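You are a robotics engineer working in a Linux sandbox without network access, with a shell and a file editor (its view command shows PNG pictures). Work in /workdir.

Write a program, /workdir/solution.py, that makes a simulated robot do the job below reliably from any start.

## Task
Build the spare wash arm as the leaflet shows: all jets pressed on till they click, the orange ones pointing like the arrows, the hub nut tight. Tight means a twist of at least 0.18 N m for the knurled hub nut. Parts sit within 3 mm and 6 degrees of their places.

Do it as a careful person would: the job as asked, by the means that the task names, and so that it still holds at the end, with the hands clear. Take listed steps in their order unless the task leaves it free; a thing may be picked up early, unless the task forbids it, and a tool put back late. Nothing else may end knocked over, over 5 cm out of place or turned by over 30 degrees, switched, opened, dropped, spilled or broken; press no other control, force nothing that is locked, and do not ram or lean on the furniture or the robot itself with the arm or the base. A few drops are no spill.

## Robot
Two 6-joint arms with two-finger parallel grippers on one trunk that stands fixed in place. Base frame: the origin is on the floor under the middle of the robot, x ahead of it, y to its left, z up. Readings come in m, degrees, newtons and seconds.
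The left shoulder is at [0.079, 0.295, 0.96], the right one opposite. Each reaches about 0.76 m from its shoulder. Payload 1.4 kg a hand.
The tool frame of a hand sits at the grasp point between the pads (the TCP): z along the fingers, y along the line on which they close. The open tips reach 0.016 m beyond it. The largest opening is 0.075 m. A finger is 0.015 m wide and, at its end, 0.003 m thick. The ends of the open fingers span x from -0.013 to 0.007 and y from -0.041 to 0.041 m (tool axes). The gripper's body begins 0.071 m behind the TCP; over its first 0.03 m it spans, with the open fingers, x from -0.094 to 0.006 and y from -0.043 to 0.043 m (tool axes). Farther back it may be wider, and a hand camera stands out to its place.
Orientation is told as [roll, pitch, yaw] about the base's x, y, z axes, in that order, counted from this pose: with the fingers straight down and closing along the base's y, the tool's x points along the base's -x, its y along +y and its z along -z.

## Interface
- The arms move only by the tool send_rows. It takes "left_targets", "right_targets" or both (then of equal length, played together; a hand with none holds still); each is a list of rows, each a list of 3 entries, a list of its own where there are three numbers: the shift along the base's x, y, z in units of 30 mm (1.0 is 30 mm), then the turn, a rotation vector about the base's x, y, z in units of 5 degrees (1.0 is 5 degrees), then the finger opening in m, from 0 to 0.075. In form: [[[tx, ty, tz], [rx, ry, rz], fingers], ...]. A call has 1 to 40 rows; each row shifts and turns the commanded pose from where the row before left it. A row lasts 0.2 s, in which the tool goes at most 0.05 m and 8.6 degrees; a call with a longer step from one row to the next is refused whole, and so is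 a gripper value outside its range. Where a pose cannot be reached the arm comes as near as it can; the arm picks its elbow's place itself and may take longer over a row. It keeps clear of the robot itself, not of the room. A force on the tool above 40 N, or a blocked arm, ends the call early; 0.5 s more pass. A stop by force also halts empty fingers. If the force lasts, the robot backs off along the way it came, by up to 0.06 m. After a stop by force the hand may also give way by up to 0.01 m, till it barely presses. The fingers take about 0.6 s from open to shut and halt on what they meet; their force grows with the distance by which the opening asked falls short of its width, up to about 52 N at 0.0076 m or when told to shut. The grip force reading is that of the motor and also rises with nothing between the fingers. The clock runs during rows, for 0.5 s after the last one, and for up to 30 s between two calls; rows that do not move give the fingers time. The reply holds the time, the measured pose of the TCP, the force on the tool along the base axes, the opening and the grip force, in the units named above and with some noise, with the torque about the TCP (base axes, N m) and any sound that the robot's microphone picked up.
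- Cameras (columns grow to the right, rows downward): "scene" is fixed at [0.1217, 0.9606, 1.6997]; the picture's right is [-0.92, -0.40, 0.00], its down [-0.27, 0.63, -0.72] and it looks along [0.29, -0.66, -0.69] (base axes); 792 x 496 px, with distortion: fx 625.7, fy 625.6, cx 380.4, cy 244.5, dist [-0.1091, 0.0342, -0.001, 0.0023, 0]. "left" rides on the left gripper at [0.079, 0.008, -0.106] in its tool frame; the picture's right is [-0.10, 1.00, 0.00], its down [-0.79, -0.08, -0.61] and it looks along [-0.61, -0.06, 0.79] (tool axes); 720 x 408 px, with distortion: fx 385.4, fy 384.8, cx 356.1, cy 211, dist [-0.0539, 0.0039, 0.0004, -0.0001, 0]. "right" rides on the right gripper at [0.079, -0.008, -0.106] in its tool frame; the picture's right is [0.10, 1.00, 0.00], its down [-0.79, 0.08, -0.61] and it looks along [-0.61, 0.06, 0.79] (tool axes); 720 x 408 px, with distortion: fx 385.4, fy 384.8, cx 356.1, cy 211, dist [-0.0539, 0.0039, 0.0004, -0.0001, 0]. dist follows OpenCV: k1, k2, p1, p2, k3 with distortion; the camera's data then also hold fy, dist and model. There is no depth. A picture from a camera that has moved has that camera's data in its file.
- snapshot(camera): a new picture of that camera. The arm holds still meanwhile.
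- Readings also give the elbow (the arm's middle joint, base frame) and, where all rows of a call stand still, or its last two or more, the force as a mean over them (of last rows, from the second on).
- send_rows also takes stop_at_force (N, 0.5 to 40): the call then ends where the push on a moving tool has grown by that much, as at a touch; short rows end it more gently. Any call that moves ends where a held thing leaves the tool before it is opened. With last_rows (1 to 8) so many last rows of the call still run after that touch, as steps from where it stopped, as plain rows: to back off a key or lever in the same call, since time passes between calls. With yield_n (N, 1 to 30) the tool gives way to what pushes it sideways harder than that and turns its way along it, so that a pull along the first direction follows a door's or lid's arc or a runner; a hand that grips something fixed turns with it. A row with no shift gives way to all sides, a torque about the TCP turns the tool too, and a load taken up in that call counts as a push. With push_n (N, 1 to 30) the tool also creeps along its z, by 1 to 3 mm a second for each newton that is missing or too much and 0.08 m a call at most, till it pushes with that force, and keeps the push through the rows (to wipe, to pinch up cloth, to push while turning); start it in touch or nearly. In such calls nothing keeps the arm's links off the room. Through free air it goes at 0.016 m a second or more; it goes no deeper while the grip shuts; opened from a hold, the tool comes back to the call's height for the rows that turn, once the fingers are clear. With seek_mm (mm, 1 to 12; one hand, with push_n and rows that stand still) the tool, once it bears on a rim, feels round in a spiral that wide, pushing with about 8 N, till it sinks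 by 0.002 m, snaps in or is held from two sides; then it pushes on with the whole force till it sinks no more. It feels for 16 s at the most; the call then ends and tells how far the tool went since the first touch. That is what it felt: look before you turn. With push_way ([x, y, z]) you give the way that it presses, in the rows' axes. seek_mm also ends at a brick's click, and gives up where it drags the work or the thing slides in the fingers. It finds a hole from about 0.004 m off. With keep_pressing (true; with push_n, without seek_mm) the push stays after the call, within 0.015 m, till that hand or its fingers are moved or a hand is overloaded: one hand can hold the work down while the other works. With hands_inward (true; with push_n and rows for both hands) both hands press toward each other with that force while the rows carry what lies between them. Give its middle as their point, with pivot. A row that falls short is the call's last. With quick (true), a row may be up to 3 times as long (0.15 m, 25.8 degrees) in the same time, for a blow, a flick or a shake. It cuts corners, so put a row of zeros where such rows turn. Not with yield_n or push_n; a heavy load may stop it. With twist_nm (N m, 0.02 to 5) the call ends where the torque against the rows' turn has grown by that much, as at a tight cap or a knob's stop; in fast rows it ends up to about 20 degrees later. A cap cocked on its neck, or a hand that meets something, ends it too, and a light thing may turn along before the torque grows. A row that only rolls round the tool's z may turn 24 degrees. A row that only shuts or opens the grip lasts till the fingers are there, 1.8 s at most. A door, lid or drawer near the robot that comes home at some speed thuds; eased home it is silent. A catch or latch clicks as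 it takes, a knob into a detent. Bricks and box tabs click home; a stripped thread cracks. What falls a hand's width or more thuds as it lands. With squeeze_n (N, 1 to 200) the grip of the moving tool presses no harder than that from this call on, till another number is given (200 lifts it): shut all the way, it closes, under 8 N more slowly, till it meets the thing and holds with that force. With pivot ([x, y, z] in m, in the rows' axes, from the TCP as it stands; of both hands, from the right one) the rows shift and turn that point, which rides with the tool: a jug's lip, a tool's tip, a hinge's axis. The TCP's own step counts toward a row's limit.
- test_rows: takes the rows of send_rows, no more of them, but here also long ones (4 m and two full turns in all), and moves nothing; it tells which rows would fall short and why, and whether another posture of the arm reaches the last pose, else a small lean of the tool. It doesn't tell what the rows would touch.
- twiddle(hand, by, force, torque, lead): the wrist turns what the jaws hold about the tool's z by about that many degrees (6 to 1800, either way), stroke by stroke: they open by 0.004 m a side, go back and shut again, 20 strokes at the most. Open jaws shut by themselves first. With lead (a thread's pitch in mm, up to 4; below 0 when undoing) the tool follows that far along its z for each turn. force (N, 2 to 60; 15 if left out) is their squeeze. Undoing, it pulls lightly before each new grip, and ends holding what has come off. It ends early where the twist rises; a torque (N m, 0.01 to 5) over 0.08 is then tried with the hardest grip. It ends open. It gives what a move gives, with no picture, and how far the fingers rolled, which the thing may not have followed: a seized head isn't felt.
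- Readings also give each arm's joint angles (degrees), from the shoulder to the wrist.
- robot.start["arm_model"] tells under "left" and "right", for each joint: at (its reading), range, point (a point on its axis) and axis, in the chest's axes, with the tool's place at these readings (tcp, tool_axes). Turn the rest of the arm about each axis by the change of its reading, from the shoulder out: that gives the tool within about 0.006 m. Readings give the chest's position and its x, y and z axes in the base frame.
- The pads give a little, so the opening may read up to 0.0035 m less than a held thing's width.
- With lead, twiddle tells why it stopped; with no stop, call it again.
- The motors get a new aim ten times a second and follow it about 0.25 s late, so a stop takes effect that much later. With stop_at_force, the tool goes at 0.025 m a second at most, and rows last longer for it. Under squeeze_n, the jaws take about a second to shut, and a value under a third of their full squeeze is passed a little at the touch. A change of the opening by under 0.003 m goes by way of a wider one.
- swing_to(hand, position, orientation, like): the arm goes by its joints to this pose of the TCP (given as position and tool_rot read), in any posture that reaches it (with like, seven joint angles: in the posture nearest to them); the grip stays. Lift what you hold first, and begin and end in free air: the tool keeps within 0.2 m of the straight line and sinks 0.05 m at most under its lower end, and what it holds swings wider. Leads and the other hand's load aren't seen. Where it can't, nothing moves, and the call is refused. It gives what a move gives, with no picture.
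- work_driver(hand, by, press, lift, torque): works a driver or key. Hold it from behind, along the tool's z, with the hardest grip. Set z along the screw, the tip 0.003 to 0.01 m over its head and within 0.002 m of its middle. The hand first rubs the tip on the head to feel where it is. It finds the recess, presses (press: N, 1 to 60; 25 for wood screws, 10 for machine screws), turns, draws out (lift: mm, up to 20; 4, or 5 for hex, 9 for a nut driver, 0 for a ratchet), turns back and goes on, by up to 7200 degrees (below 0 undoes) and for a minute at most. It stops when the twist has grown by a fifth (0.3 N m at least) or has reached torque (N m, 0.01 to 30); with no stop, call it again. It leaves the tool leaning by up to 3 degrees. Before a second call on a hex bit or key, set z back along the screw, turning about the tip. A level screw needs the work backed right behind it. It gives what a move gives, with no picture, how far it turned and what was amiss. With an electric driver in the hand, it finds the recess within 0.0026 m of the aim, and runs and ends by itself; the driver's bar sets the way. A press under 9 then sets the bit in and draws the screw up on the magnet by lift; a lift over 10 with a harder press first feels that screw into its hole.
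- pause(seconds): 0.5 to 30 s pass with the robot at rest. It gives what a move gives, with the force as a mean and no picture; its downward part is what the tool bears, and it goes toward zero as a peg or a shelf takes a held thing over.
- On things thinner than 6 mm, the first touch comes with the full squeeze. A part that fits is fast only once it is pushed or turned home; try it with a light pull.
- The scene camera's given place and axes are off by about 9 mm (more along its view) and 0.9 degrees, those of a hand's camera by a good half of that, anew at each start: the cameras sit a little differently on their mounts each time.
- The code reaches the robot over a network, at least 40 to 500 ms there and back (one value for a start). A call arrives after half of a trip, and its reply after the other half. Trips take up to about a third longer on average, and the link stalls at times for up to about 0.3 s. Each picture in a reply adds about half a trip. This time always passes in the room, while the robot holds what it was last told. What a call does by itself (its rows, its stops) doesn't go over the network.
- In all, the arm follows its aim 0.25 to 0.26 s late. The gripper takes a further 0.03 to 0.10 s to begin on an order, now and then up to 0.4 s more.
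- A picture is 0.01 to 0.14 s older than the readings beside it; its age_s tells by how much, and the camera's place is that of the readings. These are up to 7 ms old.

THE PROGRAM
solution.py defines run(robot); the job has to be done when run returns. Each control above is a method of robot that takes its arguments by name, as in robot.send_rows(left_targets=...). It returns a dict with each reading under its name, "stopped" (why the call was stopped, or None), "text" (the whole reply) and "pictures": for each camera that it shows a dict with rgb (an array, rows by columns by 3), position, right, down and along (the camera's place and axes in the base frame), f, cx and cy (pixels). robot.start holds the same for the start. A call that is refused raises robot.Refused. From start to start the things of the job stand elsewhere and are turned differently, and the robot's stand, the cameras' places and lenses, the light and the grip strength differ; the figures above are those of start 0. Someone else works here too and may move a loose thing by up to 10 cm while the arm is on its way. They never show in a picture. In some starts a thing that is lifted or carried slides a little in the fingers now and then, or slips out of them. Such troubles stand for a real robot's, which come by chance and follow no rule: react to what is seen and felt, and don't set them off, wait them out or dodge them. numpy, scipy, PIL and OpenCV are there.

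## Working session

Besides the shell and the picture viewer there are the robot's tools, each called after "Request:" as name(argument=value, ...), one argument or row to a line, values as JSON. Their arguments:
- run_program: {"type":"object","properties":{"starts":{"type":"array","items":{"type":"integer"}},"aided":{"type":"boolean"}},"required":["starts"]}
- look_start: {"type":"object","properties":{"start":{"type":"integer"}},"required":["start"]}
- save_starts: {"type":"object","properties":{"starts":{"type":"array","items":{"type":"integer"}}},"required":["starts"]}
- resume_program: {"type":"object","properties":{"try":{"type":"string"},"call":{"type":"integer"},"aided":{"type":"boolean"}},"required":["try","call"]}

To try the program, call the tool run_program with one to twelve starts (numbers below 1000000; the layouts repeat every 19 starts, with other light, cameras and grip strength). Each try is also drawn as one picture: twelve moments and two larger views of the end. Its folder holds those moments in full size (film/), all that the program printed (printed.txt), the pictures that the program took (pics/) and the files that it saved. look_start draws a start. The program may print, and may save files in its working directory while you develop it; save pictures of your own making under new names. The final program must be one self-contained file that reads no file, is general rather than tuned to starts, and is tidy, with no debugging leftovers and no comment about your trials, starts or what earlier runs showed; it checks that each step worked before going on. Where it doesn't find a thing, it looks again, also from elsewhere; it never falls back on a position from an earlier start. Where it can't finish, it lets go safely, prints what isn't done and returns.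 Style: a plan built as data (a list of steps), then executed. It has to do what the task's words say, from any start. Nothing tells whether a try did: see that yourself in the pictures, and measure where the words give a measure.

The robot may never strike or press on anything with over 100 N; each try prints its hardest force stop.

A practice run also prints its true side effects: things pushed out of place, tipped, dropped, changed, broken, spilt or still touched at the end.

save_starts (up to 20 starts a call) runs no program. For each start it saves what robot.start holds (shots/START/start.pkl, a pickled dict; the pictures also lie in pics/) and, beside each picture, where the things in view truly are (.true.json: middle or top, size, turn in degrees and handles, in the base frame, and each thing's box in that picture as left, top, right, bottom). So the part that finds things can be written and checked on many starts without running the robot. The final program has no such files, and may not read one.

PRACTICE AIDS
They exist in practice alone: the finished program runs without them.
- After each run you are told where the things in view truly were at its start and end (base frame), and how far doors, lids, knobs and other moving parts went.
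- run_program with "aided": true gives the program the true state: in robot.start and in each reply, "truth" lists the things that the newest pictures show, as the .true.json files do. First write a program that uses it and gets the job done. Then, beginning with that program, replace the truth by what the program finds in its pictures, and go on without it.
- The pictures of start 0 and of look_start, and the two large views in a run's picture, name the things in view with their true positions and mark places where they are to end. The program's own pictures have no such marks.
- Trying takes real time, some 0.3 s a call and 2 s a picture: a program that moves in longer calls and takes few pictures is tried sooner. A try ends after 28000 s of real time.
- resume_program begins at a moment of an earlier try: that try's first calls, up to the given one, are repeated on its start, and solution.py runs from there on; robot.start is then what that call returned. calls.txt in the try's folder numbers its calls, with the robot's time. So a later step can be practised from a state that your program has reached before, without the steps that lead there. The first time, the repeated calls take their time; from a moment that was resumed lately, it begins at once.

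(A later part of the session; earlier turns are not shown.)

```bash
cd /workdir/dev; cat p4_arm.py p5_belief.py p6_hand.py p6a_parts.py
```

```text
# ---------------------------------------------------------------- the arm's geometry

FINGERS_DOWN = np.diag([-1.0, 1.0, -1.0])
LEAST_FOLD = np.radians(24)  # an elbow straighter than this follows its command badly


def turns(axis, angles):
    """Rotations about one axis, one for each angle."""
    cross = np.cross(np.eye(3), axis)
    angles = np.asarray(angles, float)[..., None, None]
    return np.eye(3) + np.sin(angles) * cross + (1 - np.cos(angles)) * (cross @ cross)


def tool_axes(yaw, tilt):
    """Fingers down, leaned forward about their closing line by tilt, then turned by yaw."""
    return turns(UP, yaw) @ turns((0, -1, 0), tilt) @ FINGERS_DOWN


def read_pose(reply, side):
    roll, pitch, yaw = np.radians(reply[side + "_tool_rot"])
    return pose(reply[side + "_position"], rot((0, 0, yaw)) @ rot((0, pitch, 0)) @ rot((roll, 0, 0)) @ FINGERS_DOWN)


def angle_about(axis, start, end):
    return np.arctan2(np.cross(start, end) @ axis, np.sum(start * end, axis=-1) - (start @ axis) * (end @ axis))


class Linkage:
    """An arm that swivels, bends at three parallel joints, and has a crossed pair of joints at its wrist."""

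    def __init__(self, start, side):
        model = start["arm_model"][side]
        chest = np.array(start["chest position"])
        real = [i for i, axis in enumerate(model["axis"]) if any(axis)]
        self.rest, self.limits = np.radians(model["at"])[real], np.radians(model["range"])[real]
        self.axes, self.points = unit(np.array(model["axis"], float)[real]), np.array(model["point"])[real] + chest
        self.tool = pose(np.array(model["tcp"]) + chest, cv2.Rodrigues(cv2.Rodrigues(np.array(model["tool_axes"]).T)[0])[0])
        self.foot, self.outward = self.points[0], np.cross(self.axes[1], UP)
        self.wrist = self.points[5] + self.axes[5] * ((self.points[4] - self.points[5]) @ self.axes[5])
        in_plane = (np.vstack([self.points[1:4], self.wrist]) - self.foot) @ (self.outward + 1j * UP)
        self.shoulder, (self.upper, self.lower, self.hand) = in_plane[0], np.diff(in_plane)
        self.limits[2, 0] = self.rest[2] + np.angle(self.lower / self.upper) + LEAST_FOLD

    def forward(self, joints):
        """The tool's pose, and for each joint the tool's step (in its own axes) per radian."""
        chain, twists = np.eye(4), []
        for axis, point, angle in zip(self.axes, self.points, joints - self.rest):
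            now = chain[:3, :3] @ axis
            twists.append(np.r_[np.cross(apply(chain, point), now), now])
            turn = rot(axis * angle)
            chain = chain @ pose(point - turn @ point, turn)
        tool = chain @ self.tool
        return tool, carry_spread(tool) @ np.array(twists).T

    def inverse(self, tools):
        """The joints for any number of tool poses; beyond the reach the elbow comes out bent the wrong way."""
        axes = self.axes
        wrist = tools[..., :3, :3] @ apply(inv(self.tool), self.wrist) + tools[..., :3, 3] - self.foot
        swivel = angle_about(UP, self.outward, wrist)
        whole = turns(UP, -swivel) @ tools[..., :3, :3] @ self.tool[:3, :3].T
        bend = angle_about(axes[1], axes[5], whole @ axes[5])
        whole = turns(axes[1], -bend) @ whole
        sway = angle_about(axes[4], axes[5], whole @ axes[5])
        roll = angle_about(axes[5], axes[4], turns(axes[4], -sway) @ whole @ axes[4])
        span = np.hypot(wrist[..., 0], wrist[..., 1]) + 1j * wrist[..., 2] - self.hand * np.exp(-1j * bend) - self.shoulder
        upper, lower = abs(self.upper), abs(self.lower)
        cosine = (np.abs(span) ** 2 - upper ** 2 - lower ** 2) / (2 * upper * lower)
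        fold = np.arccos(np.clip(cosine, -1, 1)) - np.maximum(cosine - 1, 0)
        first = wrap(np.angle(self.upper) - np.angle(span) + np.angle(upper + lower * np.exp(-1j * fold)))
        second = fold + np.angle(self.lower / self.upper)
        joints = self.rest + np.stack([swivel * axes[0, 2], first, second, bend - first - second, sway, roll], axis=-1)
        joints[..., 5] = wrap(joints[..., 5])
        return joints

    def room(self, joints):
        """How far each posture is from the nearest limit."""
        return np.minimum(joints - self.limits[:, 0], self.limits[:, 1] - joints).min(axis=-1)


# ---------------------------------------------------------------- where the hands, the board and the wash arm truly are

class Belief:
    """A Kalman filter over the errors of both arms' readings and the places of the board and the wash arm.

    An arm's numbers: joint offsets, backlash, sag under its weight, joint errors that fade as it moves on,
    and a last small step of the tool.
    """

    SLOTS = {"left": np.arange(0, 27), "right": np.arange(27, 54), "board": np.arange(54, 58), "wash": np.array([58, 59, 56, 60])}
    ARM_GUESS = np.radians([0] * 6 + [-0.17, -0.04, 0, 0, -0.08, -0.04] + [-0.5, 0, -0.4] + [0] * 12)
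    ARM_DOUBT = np.r_[np.radians([1.8] * 6 + [0.07] * 6 + [0.4] * 3 + [0.07] * 6), [0.001] * 3, np.radians([0.3] * 3)]
    FADING, BACKLASH, PIXEL_TRUST = np.arange(15, 21), np.radians(0.17), 0.1

    def __init__(self, linkages):
        self.linkages = linkages
        self.mean = np.r_[self.ARM_GUESS, self.ARM_GUESS, np.zeros(7)]
        self.covariance = np.diag(np.r_[self.ARM_DOUBT, self.ARM_DOUBT, np.zeros(7)] ** 2)
        self.joints = {side: linkage.rest for side, linkage in linkages.items()}
        self.play = {side: np.zeros(6) for side in linkages}

    def moved(self, side, joints):
        change = joints - self.joints[side]
        self.joints[side], self.play[side] = joints, np.clip(self.play[side] + change / self.BACKLASH, -1, 1)
        kept, slots = np.exp(-np.abs(change).max() / np.radians(10)), self.SLOTS[side][self.FADING]
        self.mean[slots] *= kept
        self.covariance[slots] *= kept
        self.covariance[:, slots] *= kept
        self.covariance[slots, slots] += (1 - kept ** 2) * self.ARM_DOUBT[self.FADING] ** 2

    def joint_errors(self, side, joints, play):
        """The matrix that turns an arm's numbers into its joints' errors."""
        tool, twists = self.linkages[side].forward(joints)
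        levers = tool[2, :3] @ twists[:3] / 0.3
        return np.hstack([np.eye(6), np.diag(play), np.diag(levers)[:, 1:4], np.eye(6)])

    def tool(self, side, mean=None):
        """The tool's true pose, and its step for a change of each number."""
        numbers = (self.mean if mean is None else mean)[self.SLOTS[side]]
        errors = self.joint_errors(side, self.joints[side], self.play[side])
        tool, twists = self.linkages[side].forward(self.joints[side] + errors @ numbers[:21])
        slopes = np.zeros((6, len(self.mean)))
        slopes[:, self.SLOTS[side]] = np.hstack([twists @ errors, np.eye(6)])
        return tool @ nudge(numbers[21:]), slopes

    def true_joints(self, side, tools):
        return self.linkages[side].inverse(tools @ inv(nudge(self.mean[self.SLOTS[side][21:]])))

    def tool_at(self, side, true_joints):
        return self.linkages[side].forward(true_joints)[0] @ nudge(self.mean[self.SLOTS[side][21:]])

    def offsets(self, side):
        """How far the joints truly stand beyond their readings, about."""
        return self.joint_errors(side, self.joints[side], np.zeros(6)) @ self.mean[self.SLOTS[side][:21]]

    def readings_for(self, side, tools):
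        """The joint readings along a path of true tool poses that starts where the arm stands."""
        numbers, before, play, path = self.mean[self.SLOTS[side][:21]], self.joints[side], self.play[side], []
        for true in self.true_joints(side, np.array(tools)):
            joints = true - self.joint_errors(side, true, play) @ numbers
            play = np.clip(play + (joints - before) / (2 * self.BACKLASH), -1, 1)
            before = true - self.joint_errors(side, joints, play) @ numbers
            path.append(before)

    def thing(self, name, mean=None):
        """The pose of the board or the wash arm, and its step for a change of each number."""
        place = flat_pose(*(self.mean if mean is None else mean)[self.SLOTS[name]])
        slopes = np.zeros((6, len(self.mean)))
        slopes[:3, self.SLOTS[name][:3]], slopes[5, self.SLOTS[name][3]] = place[:3, :3].T, 1
        return place, slopes

    def put(self, name, x, y, yaw):
        self.mean[self.SLOTS[name][[0, 1, 3]]] = x, y, yaw

    def loosen(self, name, shift, turn_degrees, height=0.0):
        slots = self.SLOTS[name]
        self.covariance[slots, slots] += np.array([shift, shift, height, np.radians(turn_degrees)]) ** 2

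    def expect(self, side, mount, name, mean=None):
        """Where a hand's camera should see a thing, and that place's step for a change of each number."""
        (tool, tool_slopes), (thing, thing_slopes) = self.tool(side, mean), self.thing(name, mean)
        return inv(tool @ mount) @ thing, thing_slopes - carry_spread(inv(tool) @ thing) @ tool_slopes

    def learn(self, side, mount, name, fit):
        information, mean = self.PIXEL_TRUST * fit.information, self.mean
        for _ in range(3):
            place, slopes = self.expect(side, mount, name, mean)
            gain = self.covariance @ slopes.T @ np.linalg.inv(np.eye(6) + information @ slopes @ self.covariance @ slopes.T)
            mean = self.mean + gain @ (information @ (gap(place, fit.place) + slopes @ (mean - self.mean)) + self.PIXEL_TRUST * fit.tug)
        covariance = self.covariance - gain @ information @ slopes @ self.covariance
        self.mean, self.covariance = mean, (covariance + covariance.T) / 2


# ---------------------------------------------------------------- moving a hand and looking with it

class Trouble(Exception):
    """A step did not work this time."""


def between(start, end, shares):
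    """Poses along the straight way from one pose to another."""
    turn = rot_vector(start[:3, :3].T @ end[:3, :3])
    return [pose(start[:3, 3] + share * (end[:3, 3] - start[:3, 3]), start[:3, :3] @ rot(share * turn)) for share in shares]


def row_count(start, end, stride, degrees=6.0):
    step = gap(start, end)
    return int(max(np.linalg.norm(step[:3]) / stride, np.degrees(np.linalg.norm(step[3:])) / degrees)) + 1


# A held part: its kind, its place in the tool's axes as last seen, and that place as it was grasped.
Load = namedtuple("Load", "kind place grasped")


class Hand:
    """One arm. Its joints stay behind their command by their friction, so each is led by that much."""

    SLACK = np.radians([0.25, 0.82, 0.41, 0.36, 0.36, 0.36])
    SCATTER = np.radians([0.12, 0.18, 0.24, 0.2, 0.13, 0.15])
    LEAST_STEP = np.radians(0.25)
    HELD_FAST, HELD_LOOSELY = spread((0.0008, 0.0005, 0.0006), (0.6, 0.6, 0.6)), spread((0.003, 0.0006, 0.003), (2, 9, 2))

    def __init__(self, robot, side, belief):
        self.robot, self.side, self.belief, self.linkage = robot, side, belief, belief.linkages[side]
        self.sign = 1 if side == "left" else -1
        self.aim, self.opening, self.snaps = self.linkage.tool, WIDEST, 0
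        self.told_mount = inv(self.linkage.tool) @ Picture(robot.start["pictures"][side]).told
        self.mount, self.load, self.parked = self.told_mount, None, False
        self.take(robot.start)

    @property
    def joints(self):
        return self.belief.joints[self.side]

    @property
    def tool(self):
        return self.belief.tool(self.side)[0]

    @property
    def push(self):
        """The force with which the hand presses down."""
        return self.reply[self.side + "_ft_force"][2]

    @property
    def twist(self):
        """The torque with which the hand turns clockwise, as seen from above."""
        return self.reply[self.side + "_wrist_torque"][2]

    def joints_for(self, tools):
        return self.belief.true_joints(self.side, tools) - self.belief.offsets(self.side)

    def listen(self, reply):
        heard = " ".join(line for line in reply["text"].splitlines() if line.startswith("heard"))
        self.snaps += "snap" in heard or "click" in heard
        return reply

    def take(self, reply):
        self.reply, self.width = self.listen(reply), reply[self.side + "_grip_width"]
        self.belief.moved(self.side, self.linkage.inverse(read_pose(reply, self.side)))
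        return reply

    def send(self, aims, **options):
        """Plays commanded poses as rows; tells whether they ran to their end."""
        rows, before, whole = [], self.aim, True
        for aim in aims:
            count = row_count(before, aim, 0.048, 8.3)
            shift, turn = aim[:3, 3] - before[:3, 3], np.degrees(rot_vector(aim[:3, :3] @ before[:3, :3].T))
            rows += [[(shift / 0.03 / count).tolist(), (turn / 5 / count).tolist(), float(self.opening)]] * count
            before = aim
        while rows and whole:
            reply = self.take(self.robot.send_rows(**{self.side + "_targets": rows[:40]}, **options))
            rows, whole = rows[40:], not reply["stopped"] and "short by" not in reply["text"]
        self.aim, self.parked = before if whole else read_pose(self.reply, self.side), False
        if self.load and self.width < self.load.kind.radius:
            name, self.load = self.load.kind.name, None
            raise Trouble(f"the {name} slipped out of the fingers")
        return whole

    def lead(self, path, free=True):
        """Takes the joints through these readings; in free air, corrects the remembered command by where they come to rest."""
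        aims, at = [], self.joints
        for joints in path:
            way = np.sign(joints - at) * (np.abs(joints - at) > np.radians(0.04))
            if not aims:
                aims.append(at + self.SLACK * way)
            aims.append(joints + self.SLACK * way)
            at = np.where(way == 0, at, joints)
        if not self.send([self.linkage.forward(aim)[0] for aim in aims + aims[-1:]]):
            raise Trouble("the arm was stopped on its way")
        if free:
            miss = (path[-1] - self.joints) * np.abs(way)
            share = np.clip(np.abs(miss).max() / np.radians(2), 0.3, 1)
            self.aim = self.linkage.forward(aims[-1] - share * miss)[0]

    def follow(self, tools, free=True):
        self.lead(self.belief.readings_for(self.side, tools), free)

    def line(self, goal, stride=0.012, free=True):
        start = self.tool
        count = row_count(start, goal, stride, 5.0) + 1
        self.follow(between(start, goal, np.arange(1, count + 1) / count), free)

    def trim(self, goal, point, weights, free=True):
        """Moves a point of the tool toward its goal with only those joints that gain more than they scatter."""
        tool = self.tool
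        scale = np.diag(weights) @ np.kron(np.eye(2), tool[:3, :3]) @ carry_spread(pose(point))
        error, slopes = scale @ gap(tool, goal), scale @ self.linkage.forward(self.joints)[1]
        options = []
        for choice in range(1, 64):
            moving = np.flatnonzero([choice >> j & 1 for j in range(6)])
            some = slopes[:, moving]
            step = np.linalg.solve(some.T @ some + 2e-4 * np.eye(len(moving)), some.T @ error)
            step = np.sign(step) * np.maximum(np.abs(step), self.LEAST_STEP)
            options.append((np.sum((error - some @ step) ** 2) + np.sum((some * self.SCATTER[moving]) ** 2), moving, step))
        _, moving, step = min(options, key=lambda option: option[0])
        joints = self.joints.copy()
        joints[moving] += step - np.sign(step) * np.radians(0.08)
        self.lead([joints], free)

    def lean_on(self, depth):
        """Sets the command deeper, straight down; the soft joints make a push of that."""
        down = read_pose(self.reply, self.side)[:3, :3] @ self.tool[2, :3] * -depth
        count = int(abs(depth) / 0.006) + 1
        self.send([shifted(self.aim, down * min(row / count, 1)) for row in range(1, count + 3)])

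    def roll(self, degrees, per_row, **options):
        """Turns the last joint alone, clockwise as seen from above; tells whether it turned all the way."""
        count = int(abs(degrees) / per_row) + 1
        return self.send([self.aim @ flat_pose(0, 0, 0, np.radians(degrees) * min(row / count, 1)) for row in range(1, count + 2)], **options)

    def relax(self):
        """Takes all force off."""
        self.send(between(self.aim, read_pose(self.reply, self.side), (0.5, 1, 1)))

    def grip(self, opening):
        self.opening = opening
        self.send([self.aim] * 3)

    def picture(self):
        """A new picture."""
        picture = Picture(self.listen(self.robot.snapshot(camera=self.side))["pictures"][self.side])
        self.belief.moved(self.side, self.linkage.inverse(picture.told @ inv(self.told_mount)))
        return picture

    def find_fingers(self):
        """Measures where the camera truly sits on the hand, by the outline of the fingers."""
        expected = inv(self.told_mount)
        carry = carry_spread(expected)
        return seek_outline(self.picture(), lambda eye: finger_edges(self.width), expected, carry @ spread(0.005, 0.35) @ carry.T)

    def find_load(self, picture):
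        """Measures how the held part sits in the fingers; tells whether it was made out."""
        kind, _, grasped = self.load
        carry = carry_spread(pose(-UP * kind.height / 2)) @ np.kron(np.eye(2), grasped[:3, :3].T)
        spin = spread(0, (0, 0, 5 if kind is DRIVE_JET else 0))
        fits = [seek_outline(picture, partial(part_edges, kind), inv(self.mount) @ grasped, carry @ doubt @ carry.T + spin)
                for doubt in (self.HELD_FAST, self.HELD_LOOSELY)]
        fit = fits[1] if fits[1].support > fits[0].support + 0.08 else fits[0]
        if fit.support > 0.4:
            self.load = Load(kind, self.mount @ fit.place, grasped)
        return fit.support > 0.4


# ---------------------------------------------------------------- finding loose parts

# The ranges of log(red / green), log(blue / green) and log(green) within which a colour may be a part's.
SHADES = {
    "blue": ((-2, -0.15), (0.17, 2), (0, 6)), "orange": ((0.15, 1.4), (-3, -0.5), (3.3, 6)),
    "red": ((0.55, 3), (-0.75, 0.3), (0, 6)), "yellow": ((-0.15, 0.25), (-3, -0.48), (4.3, 6)),
    "white": ((-0.15, 0.12), (-0.16, 0.15), (4.95, 6)), "black": ((-0.3, 0.22), (-0.17, 0.3), (0, 5.15)),
}
CELL = 0.0025

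Sighting = namedtuple("Sighting", "kind stance place score")


def has_shade(colours, tone):
    red, green, blue = np.moveaxis(np.log(np.maximum(colours, 0) + 4), -1, 0)
    return np.all([(low < value) & (value < high) for value, (low, high) in zip((red - green, blue - green, green), SHADES[tone])], axis=0)


def blobs(view, kind):
    """The places in a top view that stand out on nearly all sides like a kind of part, the clearest first."""
    colours, shown, points = view
    radii = np.hypot(*np.mgrid[-14:15, -14:15]) * CELL

    def mean_over(inner, outer):
        kernel = ((radii >= inner) & (radii <= outer)).astype(np.float32)
        total, share = (cv2.filter2D(layer.astype(np.float32), -1, kernel / kernel.sum(), borderType=cv2.BORDER_CONSTANT)
                        for layer in (colours * shown[..., None], shown))
        return total / np.maximum(share, 0.01)[..., None], share

    def tone_of(means):
        return channels(means) @ TONES[kind.tone]

    inside, share = mean_over(kind.bore + 0.001 if kind.bore else 0, kind.radius - 0.001)
    patch, patch_share = mean_over(0, 0.004)
    tone = np.where(patch_share > 0.5, tone_of(patch), np.nan)
    around = np.sort([np.roll(tone, np.rint(step[:2] / CELL).astype(int), (0, 1)) for step in circle(kind.radius + 0.012, 12)[0]], axis=0)
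    counted = np.maximum(np.sum(np.isfinite(around), axis=0) - 3, 0)
    standing_out = tone_of(inside) - np.take_along_axis(around, counted[None], axis=0)[0] > (8 if kind is COLLAR else 12)
    likely = standing_out & has_shade(inside, kind.tone) & (share > 0.7)
    contrast = ((tone_of(inside) - tone_of(mean_over(kind.radius + 0.002, kind.radius + 0.008)[0])) * likely).astype(np.float32)
    peaks = (contrast > 6) & (contrast == cv2.dilate(contrast, (radii < kind.radius + 0.008).astype(np.uint8)))
    return points[peaks][np.argsort(-contrast[peaks])]


@lru_cache(maxsize=None)
def stances(kind):
    """The ways that a part may lie: a name, how likely it is, its doubt in degrees, and the turns to try."""
    ways = np.radians(np.arange(0, 360, 30))
    spins = turns(UP, ways if kind is DRIVE_JET else [0])
    free = 12 if kind is DRIVE_JET else 0.1
    leans = [rot(0.42 * np.array([np.cos(way), np.sin(way), 0])) for way in ways[::2]]
    result = [("flat", 1.0, (0.3, 0.3, free), list(turns(UP, np.radians(np.arange(0, 360, 10))) if kind is DRIVE_JET else spins)),
              ("leaning", 0.95, (10, 10, free), [a @ b for a in leans for b in spins])]
    if not kind.bore:
        rolls = turns(UP, np.radians([75, 180, -75] if kind is DRIVE_JET else [0]))
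        result += [("lying", 0.9, (12, 8 if kind is DRIVE_JET else 1, free),
                    [a @ rot((0, np.pi / 2, 0)) @ b for a in turns(UP, ways) for b in rolls]),
                   ("upturned", 0.87, (0.3, 0.3, free), [rot((np.pi, 0, 0)) @ spin for spin in spins])]
    return result


def half_height(kind, matrix):
    return kind.radius * np.sin(lean_of(matrix)) + kind.height / 2 * abs(matrix[2, 2])


def middle_of(kind, place):
    return apply(place, UP * kind.height / 2)


def colours_round(picture, place, radius, height, least=9):
    """The colours on a circle round a part's axis; black if too little of it is in view."""
    pixels = picture.project(apply(place, circle(radius, 16)[0] + UP * height))
    pixels = pixels[picture.shows(pixels)]
    return picture.colours(pixels) if len(pixels) >= least else np.zeros((1, 3))


def ends_agree(picture, place):
    """Whether the end of a jet that shows is the one it is taken for; None if no end shows."""
    rise = unit(inv(place)[:3, 3] - UP * ROUND_JET.height / 2)[2]
    inner, outer = (np.median(colours_round(picture, place, radius, ROUND_JET.height * (rise > 0)).max(axis=1)) for radius in (0.0038, 0.0075))
    return None if abs(rise) < 0.3 or outer < 5 else bool(inner < 0.62 * outer) == bool(rise < 0)


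def looks_right(picture, kind, place, least=9):
    """How well the colours agree with a part at a place (in the camera's axes), from 0 to 1."""
    if kind.bore:
        face = colours_round(picture, place, (kind.radius + kind.bore) / 2, kind.height * (inv(place)[2, 3] > 0), least)
        return float(has_shade(face, kind.tone).mean() > 0.6)
    if has_shade(colours_round(picture, place, 0.006, kind.height / 2, least), kind.tone).mean() < 0.35:
        return 0.0
    return {True: 1.0, None: 0.97, False: 0.8}[ends_agree(picture, place)]


def rests_right(kind, stance, place, height_at):
    """How well the ground bears a part that lies so, from 0 to 1."""
    middle = middle_of(kind, place)
    under = height_at(middle + circle(kind.radius * (1.1 if stance == "leaning" else 0.7), 12)[0])
    if stance == "leaning":
        return 1.0 if np.ptp(under) > 0.003 and lean_of(place) > 0.12 else 0.75
    level = middle[2] - half_height(kind, place)
    return 1.0 if under.max() < level + 0.003 and height_at(middle, 0.003) > level - 0.003 else 0.75


def end_for_end(place):
    """A jet's place with its ends swapped."""
    return place @ pose(UP * ROUND_JET.height, rot((np.pi, 0, 0)))


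def make_out(picture, kind, point, height_at, before=None):
    """How a part lies that is seen toward a point; None if there is none. An earlier sighting of it is tried first."""
    eye, view, model = picture.camera[:3, 3], inv(picture.camera), partial(part_edges, kind)
    pixels_per_metre = picture.focal[0] / apply(view, point)[2]
    levels = np.unique(height_at(point + circle(kind.radius + 0.01, 12)[0]))
    best = Sighting(kind, None, None, 0.0)
    as_before = [(stance, 1.05 * liking, doubt, [before.place[:3, :3]]) for stance, liking, doubt, _ in stances(kind)
                 if before and before.stance == stance]
    for stance, liking, turn_doubt, matrices in as_before + stances(kind):
        if best.score > (0.86 if len(levels) > 1 or stance == "flat" else 0.6 if stance == "leaning" else 0.72):
            continue
        for level in levels[:1] if stance == "leaning" else levels:
            middles = [eye + (point - eye) * (level + half_height(kind, matrix) - eye[2]) / (point[2] - eye[2]) for matrix in matrices]
            guesses = [view @ pose(middle - matrix[:, 2] * kind.height / 2, matrix) for middle, matrix in zip(middles, matrices)]
            slid = slide_outline(picture, model, guesses, 0.011 * pixels_per_metre, 1 if pixels_per_metre < 1700 else 2)
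            for start, guess in slid[:4 if stance == "lying" else 2]:
                axes = np.kron(np.eye(2), (picture.camera @ guess)[:3, :3].T)
                covariance = axes @ spread((0.008, 0.008, 0.003 if stance == "leaning" else 0.0007), 0) @ axes.T
                fit = fit_outline(picture, model, start, guess, covariance + spread(0, turn_doubt), (5, 3, 2, 2))
                if stance == "lying" and kind is ROUND_JET and ends_agree(picture, fit.place) is False:
                    fit = fit_outline(picture, model, end_for_end(fit.place), end_for_end(guess), covariance + spread(0, turn_doubt), (3, 2, 2))
                place, seen = picture.camera @ fit.place, fit.count / len(model(inv(fit.place)[:3, 3]))
                score = liking * fit.support * min(0.3 + seen, 1) / (1 + (fit.strain / 5) ** 4)
                if score > best.score:
                    score *= looks_right(picture, kind, fit.place) * rests_right(kind, stance, place, height_at)
                    best = max(best, Sighting(kind, stance, place, score), key=lambda sighting: sighting.score)
    return best if best.score > 0.5 else None
```

```bash
cd /workdir/dev; cat p7_bench.py p9a_main.py
```

```text
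# ---------------------------------------------------------------- finding the board and the wash arm

def top_view(picture, plane, xs, ys):
    """The colours on a grid in a plane, where they are in view, and each cell's place."""
    points = apply(plane, np.stack(np.meshgrid(xs, ys, 0, indexing="ij"), axis=-1)[:, :, 0])
    seen = apply(inv(picture.camera), points.reshape(-1, 3))
    pixels = picture.project(seen)
    shown = picture.shows(pixels) & (seen[:, 2] > 0.05)
    return picture.colours(pixels.reshape(points.shape[:2] + (2,))), shown.reshape(points.shape[:2]), points


def match_shape(likeness, points, corners):
    """The place and yaw at which a flat shape covers the most of a top view's likeness."""
    cell = points[1, 0, 0] - points[0, 0, 0]
    half, found = int(np.linalg.norm(corners, axis=1).max() / cell) + 1, []
    for yaw in np.radians(np.arange(-180, 0, 3)):
        shape = np.zeros((2 * half + 1,) * 2, np.float32)
        turned = corners @ rot((0, 0, yaw))[:2, :2].T / cell + half
        cv2.fillConvexPoly(shape, np.rint(turned[:, ::-1]).astype(np.int32), 1)
        cover = cv2.filter2D(likeness.astype(np.float32), -1, shape, borderType=cv2.BORDER_CONSTANT) / shape.sum()
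        _, score, _, (column, row) = cv2.minMaxLoc(cover)
        found.append((score, *points[row, column, :2], yaw))
    return max(found)


class Bench:
    """What is known of the things on the table."""

    def __init__(self, robot):
        self.belief = Belief({side: Linkage(robot.start, side) for side in ("left", "right")})
        self.hands = [Hand(robot, side, self.belief) for side in ("left", "right")]
        self.belief.mean[Belief.SLOTS["board"][2]] = TABLE_HEIGHT
        self.belief.loosen("board", 0, 0, height=0.02)
        self.found, self.arrow_votes, self.mounted, self.loose = set(), 0.0, [], []
        self.missing, self.retrying = dict.fromkeys(STOCK, 0), False

    @property
    def board(self):
        return self.belief.thing("board")[0]

    @property
    def wash(self):
        return self.belief.thing("wash")[0]

    @property
    def sense(self):
        return 1 if self.arrow_votes >= 0 else -1

    @property
    def clicked(self):
        return any(hand.snaps for hand in self.hands)

    def nearest_hand(self, point):
        return min(self.hands, key=lambda hand: np.linalg.norm((point - hand.linkage.foot)[:2]))

    def model(self, name):
        return board_edges if name == "board" else partial(wash_edges, sense=self.sense, mounted=self.mounted)

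    def fit(self, hand, picture, name):
        expected, slopes = self.belief.expect(hand.side, hand.mount, name)
        return seek_outline(picture, self.model(name), expected, slopes @ self.belief.covariance @ slopes.T + spread(0.0003, 0.05))

    def accept(self, hand, picture, name, fit):
        self.belief.learn(hand.side, hand.mount, name, fit)
        picture.camera = hand.tool @ hand.mount
        picture.made_out.add(name)

    def follow_up(self, hand, picture, name):
        """Learns from the board or the wash arm, if the picture shows it about where it should be."""
        fit = self.fit(hand, picture, name)
        if fit.support > (0.62 if fit.strain < 3 else 0.7) and fit.count > 25:
            self.accept(hand, picture, name, fit)
        return name in picture.made_out

    def search(self, hand, picture, name):
        """Looks all over a picture for the board or the wash arm."""
        plane = pose(UP * (self.board[2, 3] + (DECK / 2 if name == "wash" else 0)))
        colours, shown, points = top_view(picture, plane, np.arange(0.15, 1.0, 0.005), np.arange(-0.65, 0.65, 0.005))
        red, green, blue = np.moveaxis(colours + 4, -1, 0)
        greenness = 2 * green / (red + blue)
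        if name == "board":
            likeness, corners = np.where((greenness > 1.12) & (green > red), 1, -0.4), BOARD_CORNERS
        else:
            on_board = np.all(np.abs(apply(inv(self.board), points)[..., :2]) < BOARD_HALF, axis=-1)
            likeness, corners = np.where((greenness < 1.12) & (blue > 0.8 * red), on_board, -1), WASH_CORNERS
        score, x, y, yaw = match_shape(likeness * shown, points, corners)
        kept = self.belief.mean.copy(), self.belief.covariance.copy()
        self.belief.loosen(name, 0.02, 3)
        fits = []
        for way in (yaw, yaw + np.pi)[:2 if self.mounted else 1]:
            self.belief.put(name, x, y, way)
            fits.append((self.fit(hand, picture, name), way))
        fit, way = max(fits, key=lambda item: item[0].support)
        if score > 0.15 and fit.support > 0.75 and fit.count > 90:
            self.belief.put(name, x, y, way)
            self.accept(hand, picture, name, fit)
            self.found.add(name)
        else:
            self.belief.mean, self.belief.covariance = kept

    def height_at(self, points, margin=0.0):
        """The height of the table, the board or the wash arm's deck under some points."""
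        along, across = np.abs(apply(inv(self.wash), points)[..., :2]).T
        on_deck = (along < 0.2 + margin) & (across < blade_width(along) + margin)
        return np.where(on_deck, self.board[2, 3] + DECK, ground(self.board, points, margin))

    def parts(self, kind=None):
        """The loose parts, with their places in the base's axes."""
        return [part._replace(place=self.board @ part.place) for part in self.loose if kind in (None, part.kind)]

    def forget(self, part):
        """Drops the loose parts that are noted where this one lies."""
        middle = middle_of(part.kind, inv(self.board) @ part.place)
        self.loose = [other for other in self.loose if np.linalg.norm((middle_of(other.kind, other.place) - middle)[:2]) >
                      0.7 * (part.kind.radius + other.kind.radius)]

    def note(self, part):
        """Notes a loose part, in place of the least sure of its kind where there would be too many."""
        self.forget(part)
        same = [other for other in self.loose if other.kind is part.kind]
        if same and len(same) >= self.wanted(part.kind):
            weakest = min(same, key=lambda other: other.score)
            if part.score < min(weakest.score, 0.7):
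                return
            self.loose = [other for other in self.loose if other is not weakest]
        self.loose.append(part._replace(place=inv(self.board) @ part.place))

    def wanted(self, kind):
        return STOCK[kind] - sum(other is kind for other, _ in self.mounted)

    def take_stock(self, picture, on_deck=False):
        """Brings the list of loose parts up to date with a picture."""
        for hull in wash_hulls(self.mounted)[int(on_deck):]:
            picture.cover(apply(inv(picture.camera) @ self.wash, hull), 1)
        eye, plane = picture.camera[:3, 3], shifted(self.board, UP * 0.008)
        colours, shown, points = top_view(picture, plane, np.arange(-0.55, 0.55, CELL), np.arange(-0.25, 0.22, CELL))
        shown &= unit(eye - points)[..., 2] > 0.6
        if not shown.any():
            return
        window = np.ix_(*(np.convolve(shown.any(axis=axis), np.ones(19), "same") > 0 for axis in (1, 0)))

        def apart(part, point):
            middle = middle_of(part.kind, part.place)
            return np.linalg.norm(eye + (middle - eye) * (point[2] - eye[2]) / (middle[2] - eye[2]) - point)

        def in_plain_view(part):
            pixels = picture.project(apply(inv(picture.camera) @ part.place, part_hull(part.kind)))
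            return picture.shows(pixels, 12).all() and unit(eye - part.place[:3, 3])[2] > 0.7

        for kind in filter(self.wanted, STOCK):
            spots = blobs((colours[window], shown[window], points[window]), kind)[:STOCK[kind] + 2]
            for part in filter(in_plain_view, self.parts(kind)):
                if not any(apart(part, spot) < 0.012 for spot in spots):
                    self.forget(part)
            for spot in spots:
                near = [part for part in self.parts() if apart(part, spot) < (0.008 if part.kind is kind else part.kind.radius + 0.005)]
                surest = max([part.score for part in near], default=0)
                if surest < 0.72 and not any(part.kind.bore and not kind.bore for part in near):
                    sighting = make_out(picture, kind, spot, self.height_at)
                    if sighting and sighting.score > surest:
                        self.note(sighting)

    def read_arrows(self, picture):
        """Adds up on which side the arrows' heads show."""
        for x in (-ARROW_X, ARROW_X):
            wings = [(x + across, -np.sign(x) * sense * 0.0032, DECK) for sense in (1, -1) for across in (-0.0048, 0.0048)]
            pixels = picture.project(apply(inv(picture.camera) @ self.wash, wings))
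            if picture.shows(pixels).all():
                self.arrow_votes += channels(picture.colours(pixels)) @ TONES["orange"] @ (1, 1, -1, -1)

    def look(self, hand):
        """Takes a picture and learns from the held part, the board and the wash arm in it."""
        picture = hand.picture()
        for hull in finger_hulls(hand.width):
            picture.cover(apply(inv(hand.mount), hull))
        picture.camera, picture.made_out = hand.tool @ hand.mount, set()
        if hand.load:
            if hand.find_load(picture):
                picture.made_out.add("load")
            picture.cover(apply(inv(hand.mount) @ hand.load.place, part_hull(hand.load.kind)))
        self.belief.loosen("wash", 0.0002, 0.06)
        for name in ("board", "wash"):
            if name in self.found:
                self.follow_up(hand, picture, name)
            elif name == "board" or "board" in self.found:
                self.search(hand, picture, name)
        if "wash" in picture.made_out:
            self.read_arrows(picture)
        return picture

    def watch(self, hand):
        """Looks where the wash arm must show."""
        picture = self.look(hand)
        if "wash" not in picture.made_out:
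            self.belief.loosen("wash", 0.008, 3)
            if not self.follow_up(hand, picture, "wash"):
                self.found.discard("wash")
                raise Trouble("the wash arm is not where it was")
        return picture

    def inspect(self, picture, kind, seat, looseness=1):
        """The step from a seat to the part that is seen on it; None if there is none."""
        expected, picture = inv(picture.camera) @ self.wash @ seat, deepcopy(picture)
        if kind.bore and seat[2, 3] + kind.height < HUB_TOP:
            picture.cover(apply(expected, np.vstack([circle(HUB_RADIUS, 12)[0] + UP * z for z in (kind.height, HUB_TOP - seat[2, 3])])))
        doubt = spread((0.0008 * looseness,) * 2 + (0.004,), (looseness ** 2,) * 2 + (8 if kind is DRIVE_JET else 0.1,))
        fit = seek_outline(picture, partial(part_edges, kind), expected, doubt)
        return gap(expected, fit.place) if fit.support > 0.45 and fit.strain < 4 and looks_right(picture, kind, fit.place, 3) else None


# ---------------------------------------------------------------- the plan

Step = namedtuple("Step", "name action arguments", defaults=((),))
TRIES = 8


def make_plan(bench):
    """The leaflet's steps in their order, with what has to come before them."""
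    plan = [Step(f"look round with the {hand.side} hand", survey, (hand,)) for hand in bench.hands]
    plan.append(Step("bring the pegs within reach", reach_pegs))
    for kind, pegs in ((ROUND_JET, INNER_PEGS), (DRIVE_JET, OUTER_PEGS)):
        plan += [Step(f"press on {kind.name} {number}", fit_part, (kind, along, DECK)) for number, along in enumerate(pegs, 1)]
    plan.append(Step("bring the hub within reach", reach_hub))
    height = DECK
    for kind in (SLIP_RING, COLLAR, SEAL, NUT):
        plan.append(Step(f"put on the {kind.name}", fit_part, (kind, 0.0, height)))
        height += kind.height
    plan.append(Step("tighten the hub nut", tighten, (height - NUT.height,)))
    plan.append(Step("take the hands away", clear_hands))
    return plan


def attempt(robot, action, *arguments):
    """Tells whether an action went through."""
    try:
        action(*arguments)
    except (Trouble, robot.Refused) as trouble:
        print(f"  {trouble}")
        return False
    return True


def carry_out(robot, bench, step):
    for number in range(TRIES):
        bench.retrying = number > 0
        if attempt(robot, step.action, bench, *step.arguments):
            return True
        for _ in range(3):
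            if attempt(robot, recover, bench):
                break
    return False


def run(robot):
    bench = Bench(robot)
    plan = make_plan(bench)
    for number, step in enumerate(plan):
        print(step.name)
        if not carry_out(robot, bench, step):
            attempt(robot, clear_hands, bench)
            print("Not done: " + "; ".join(step.name for step in plan[number:]))
            return
    print("The wash arm is built.")
```

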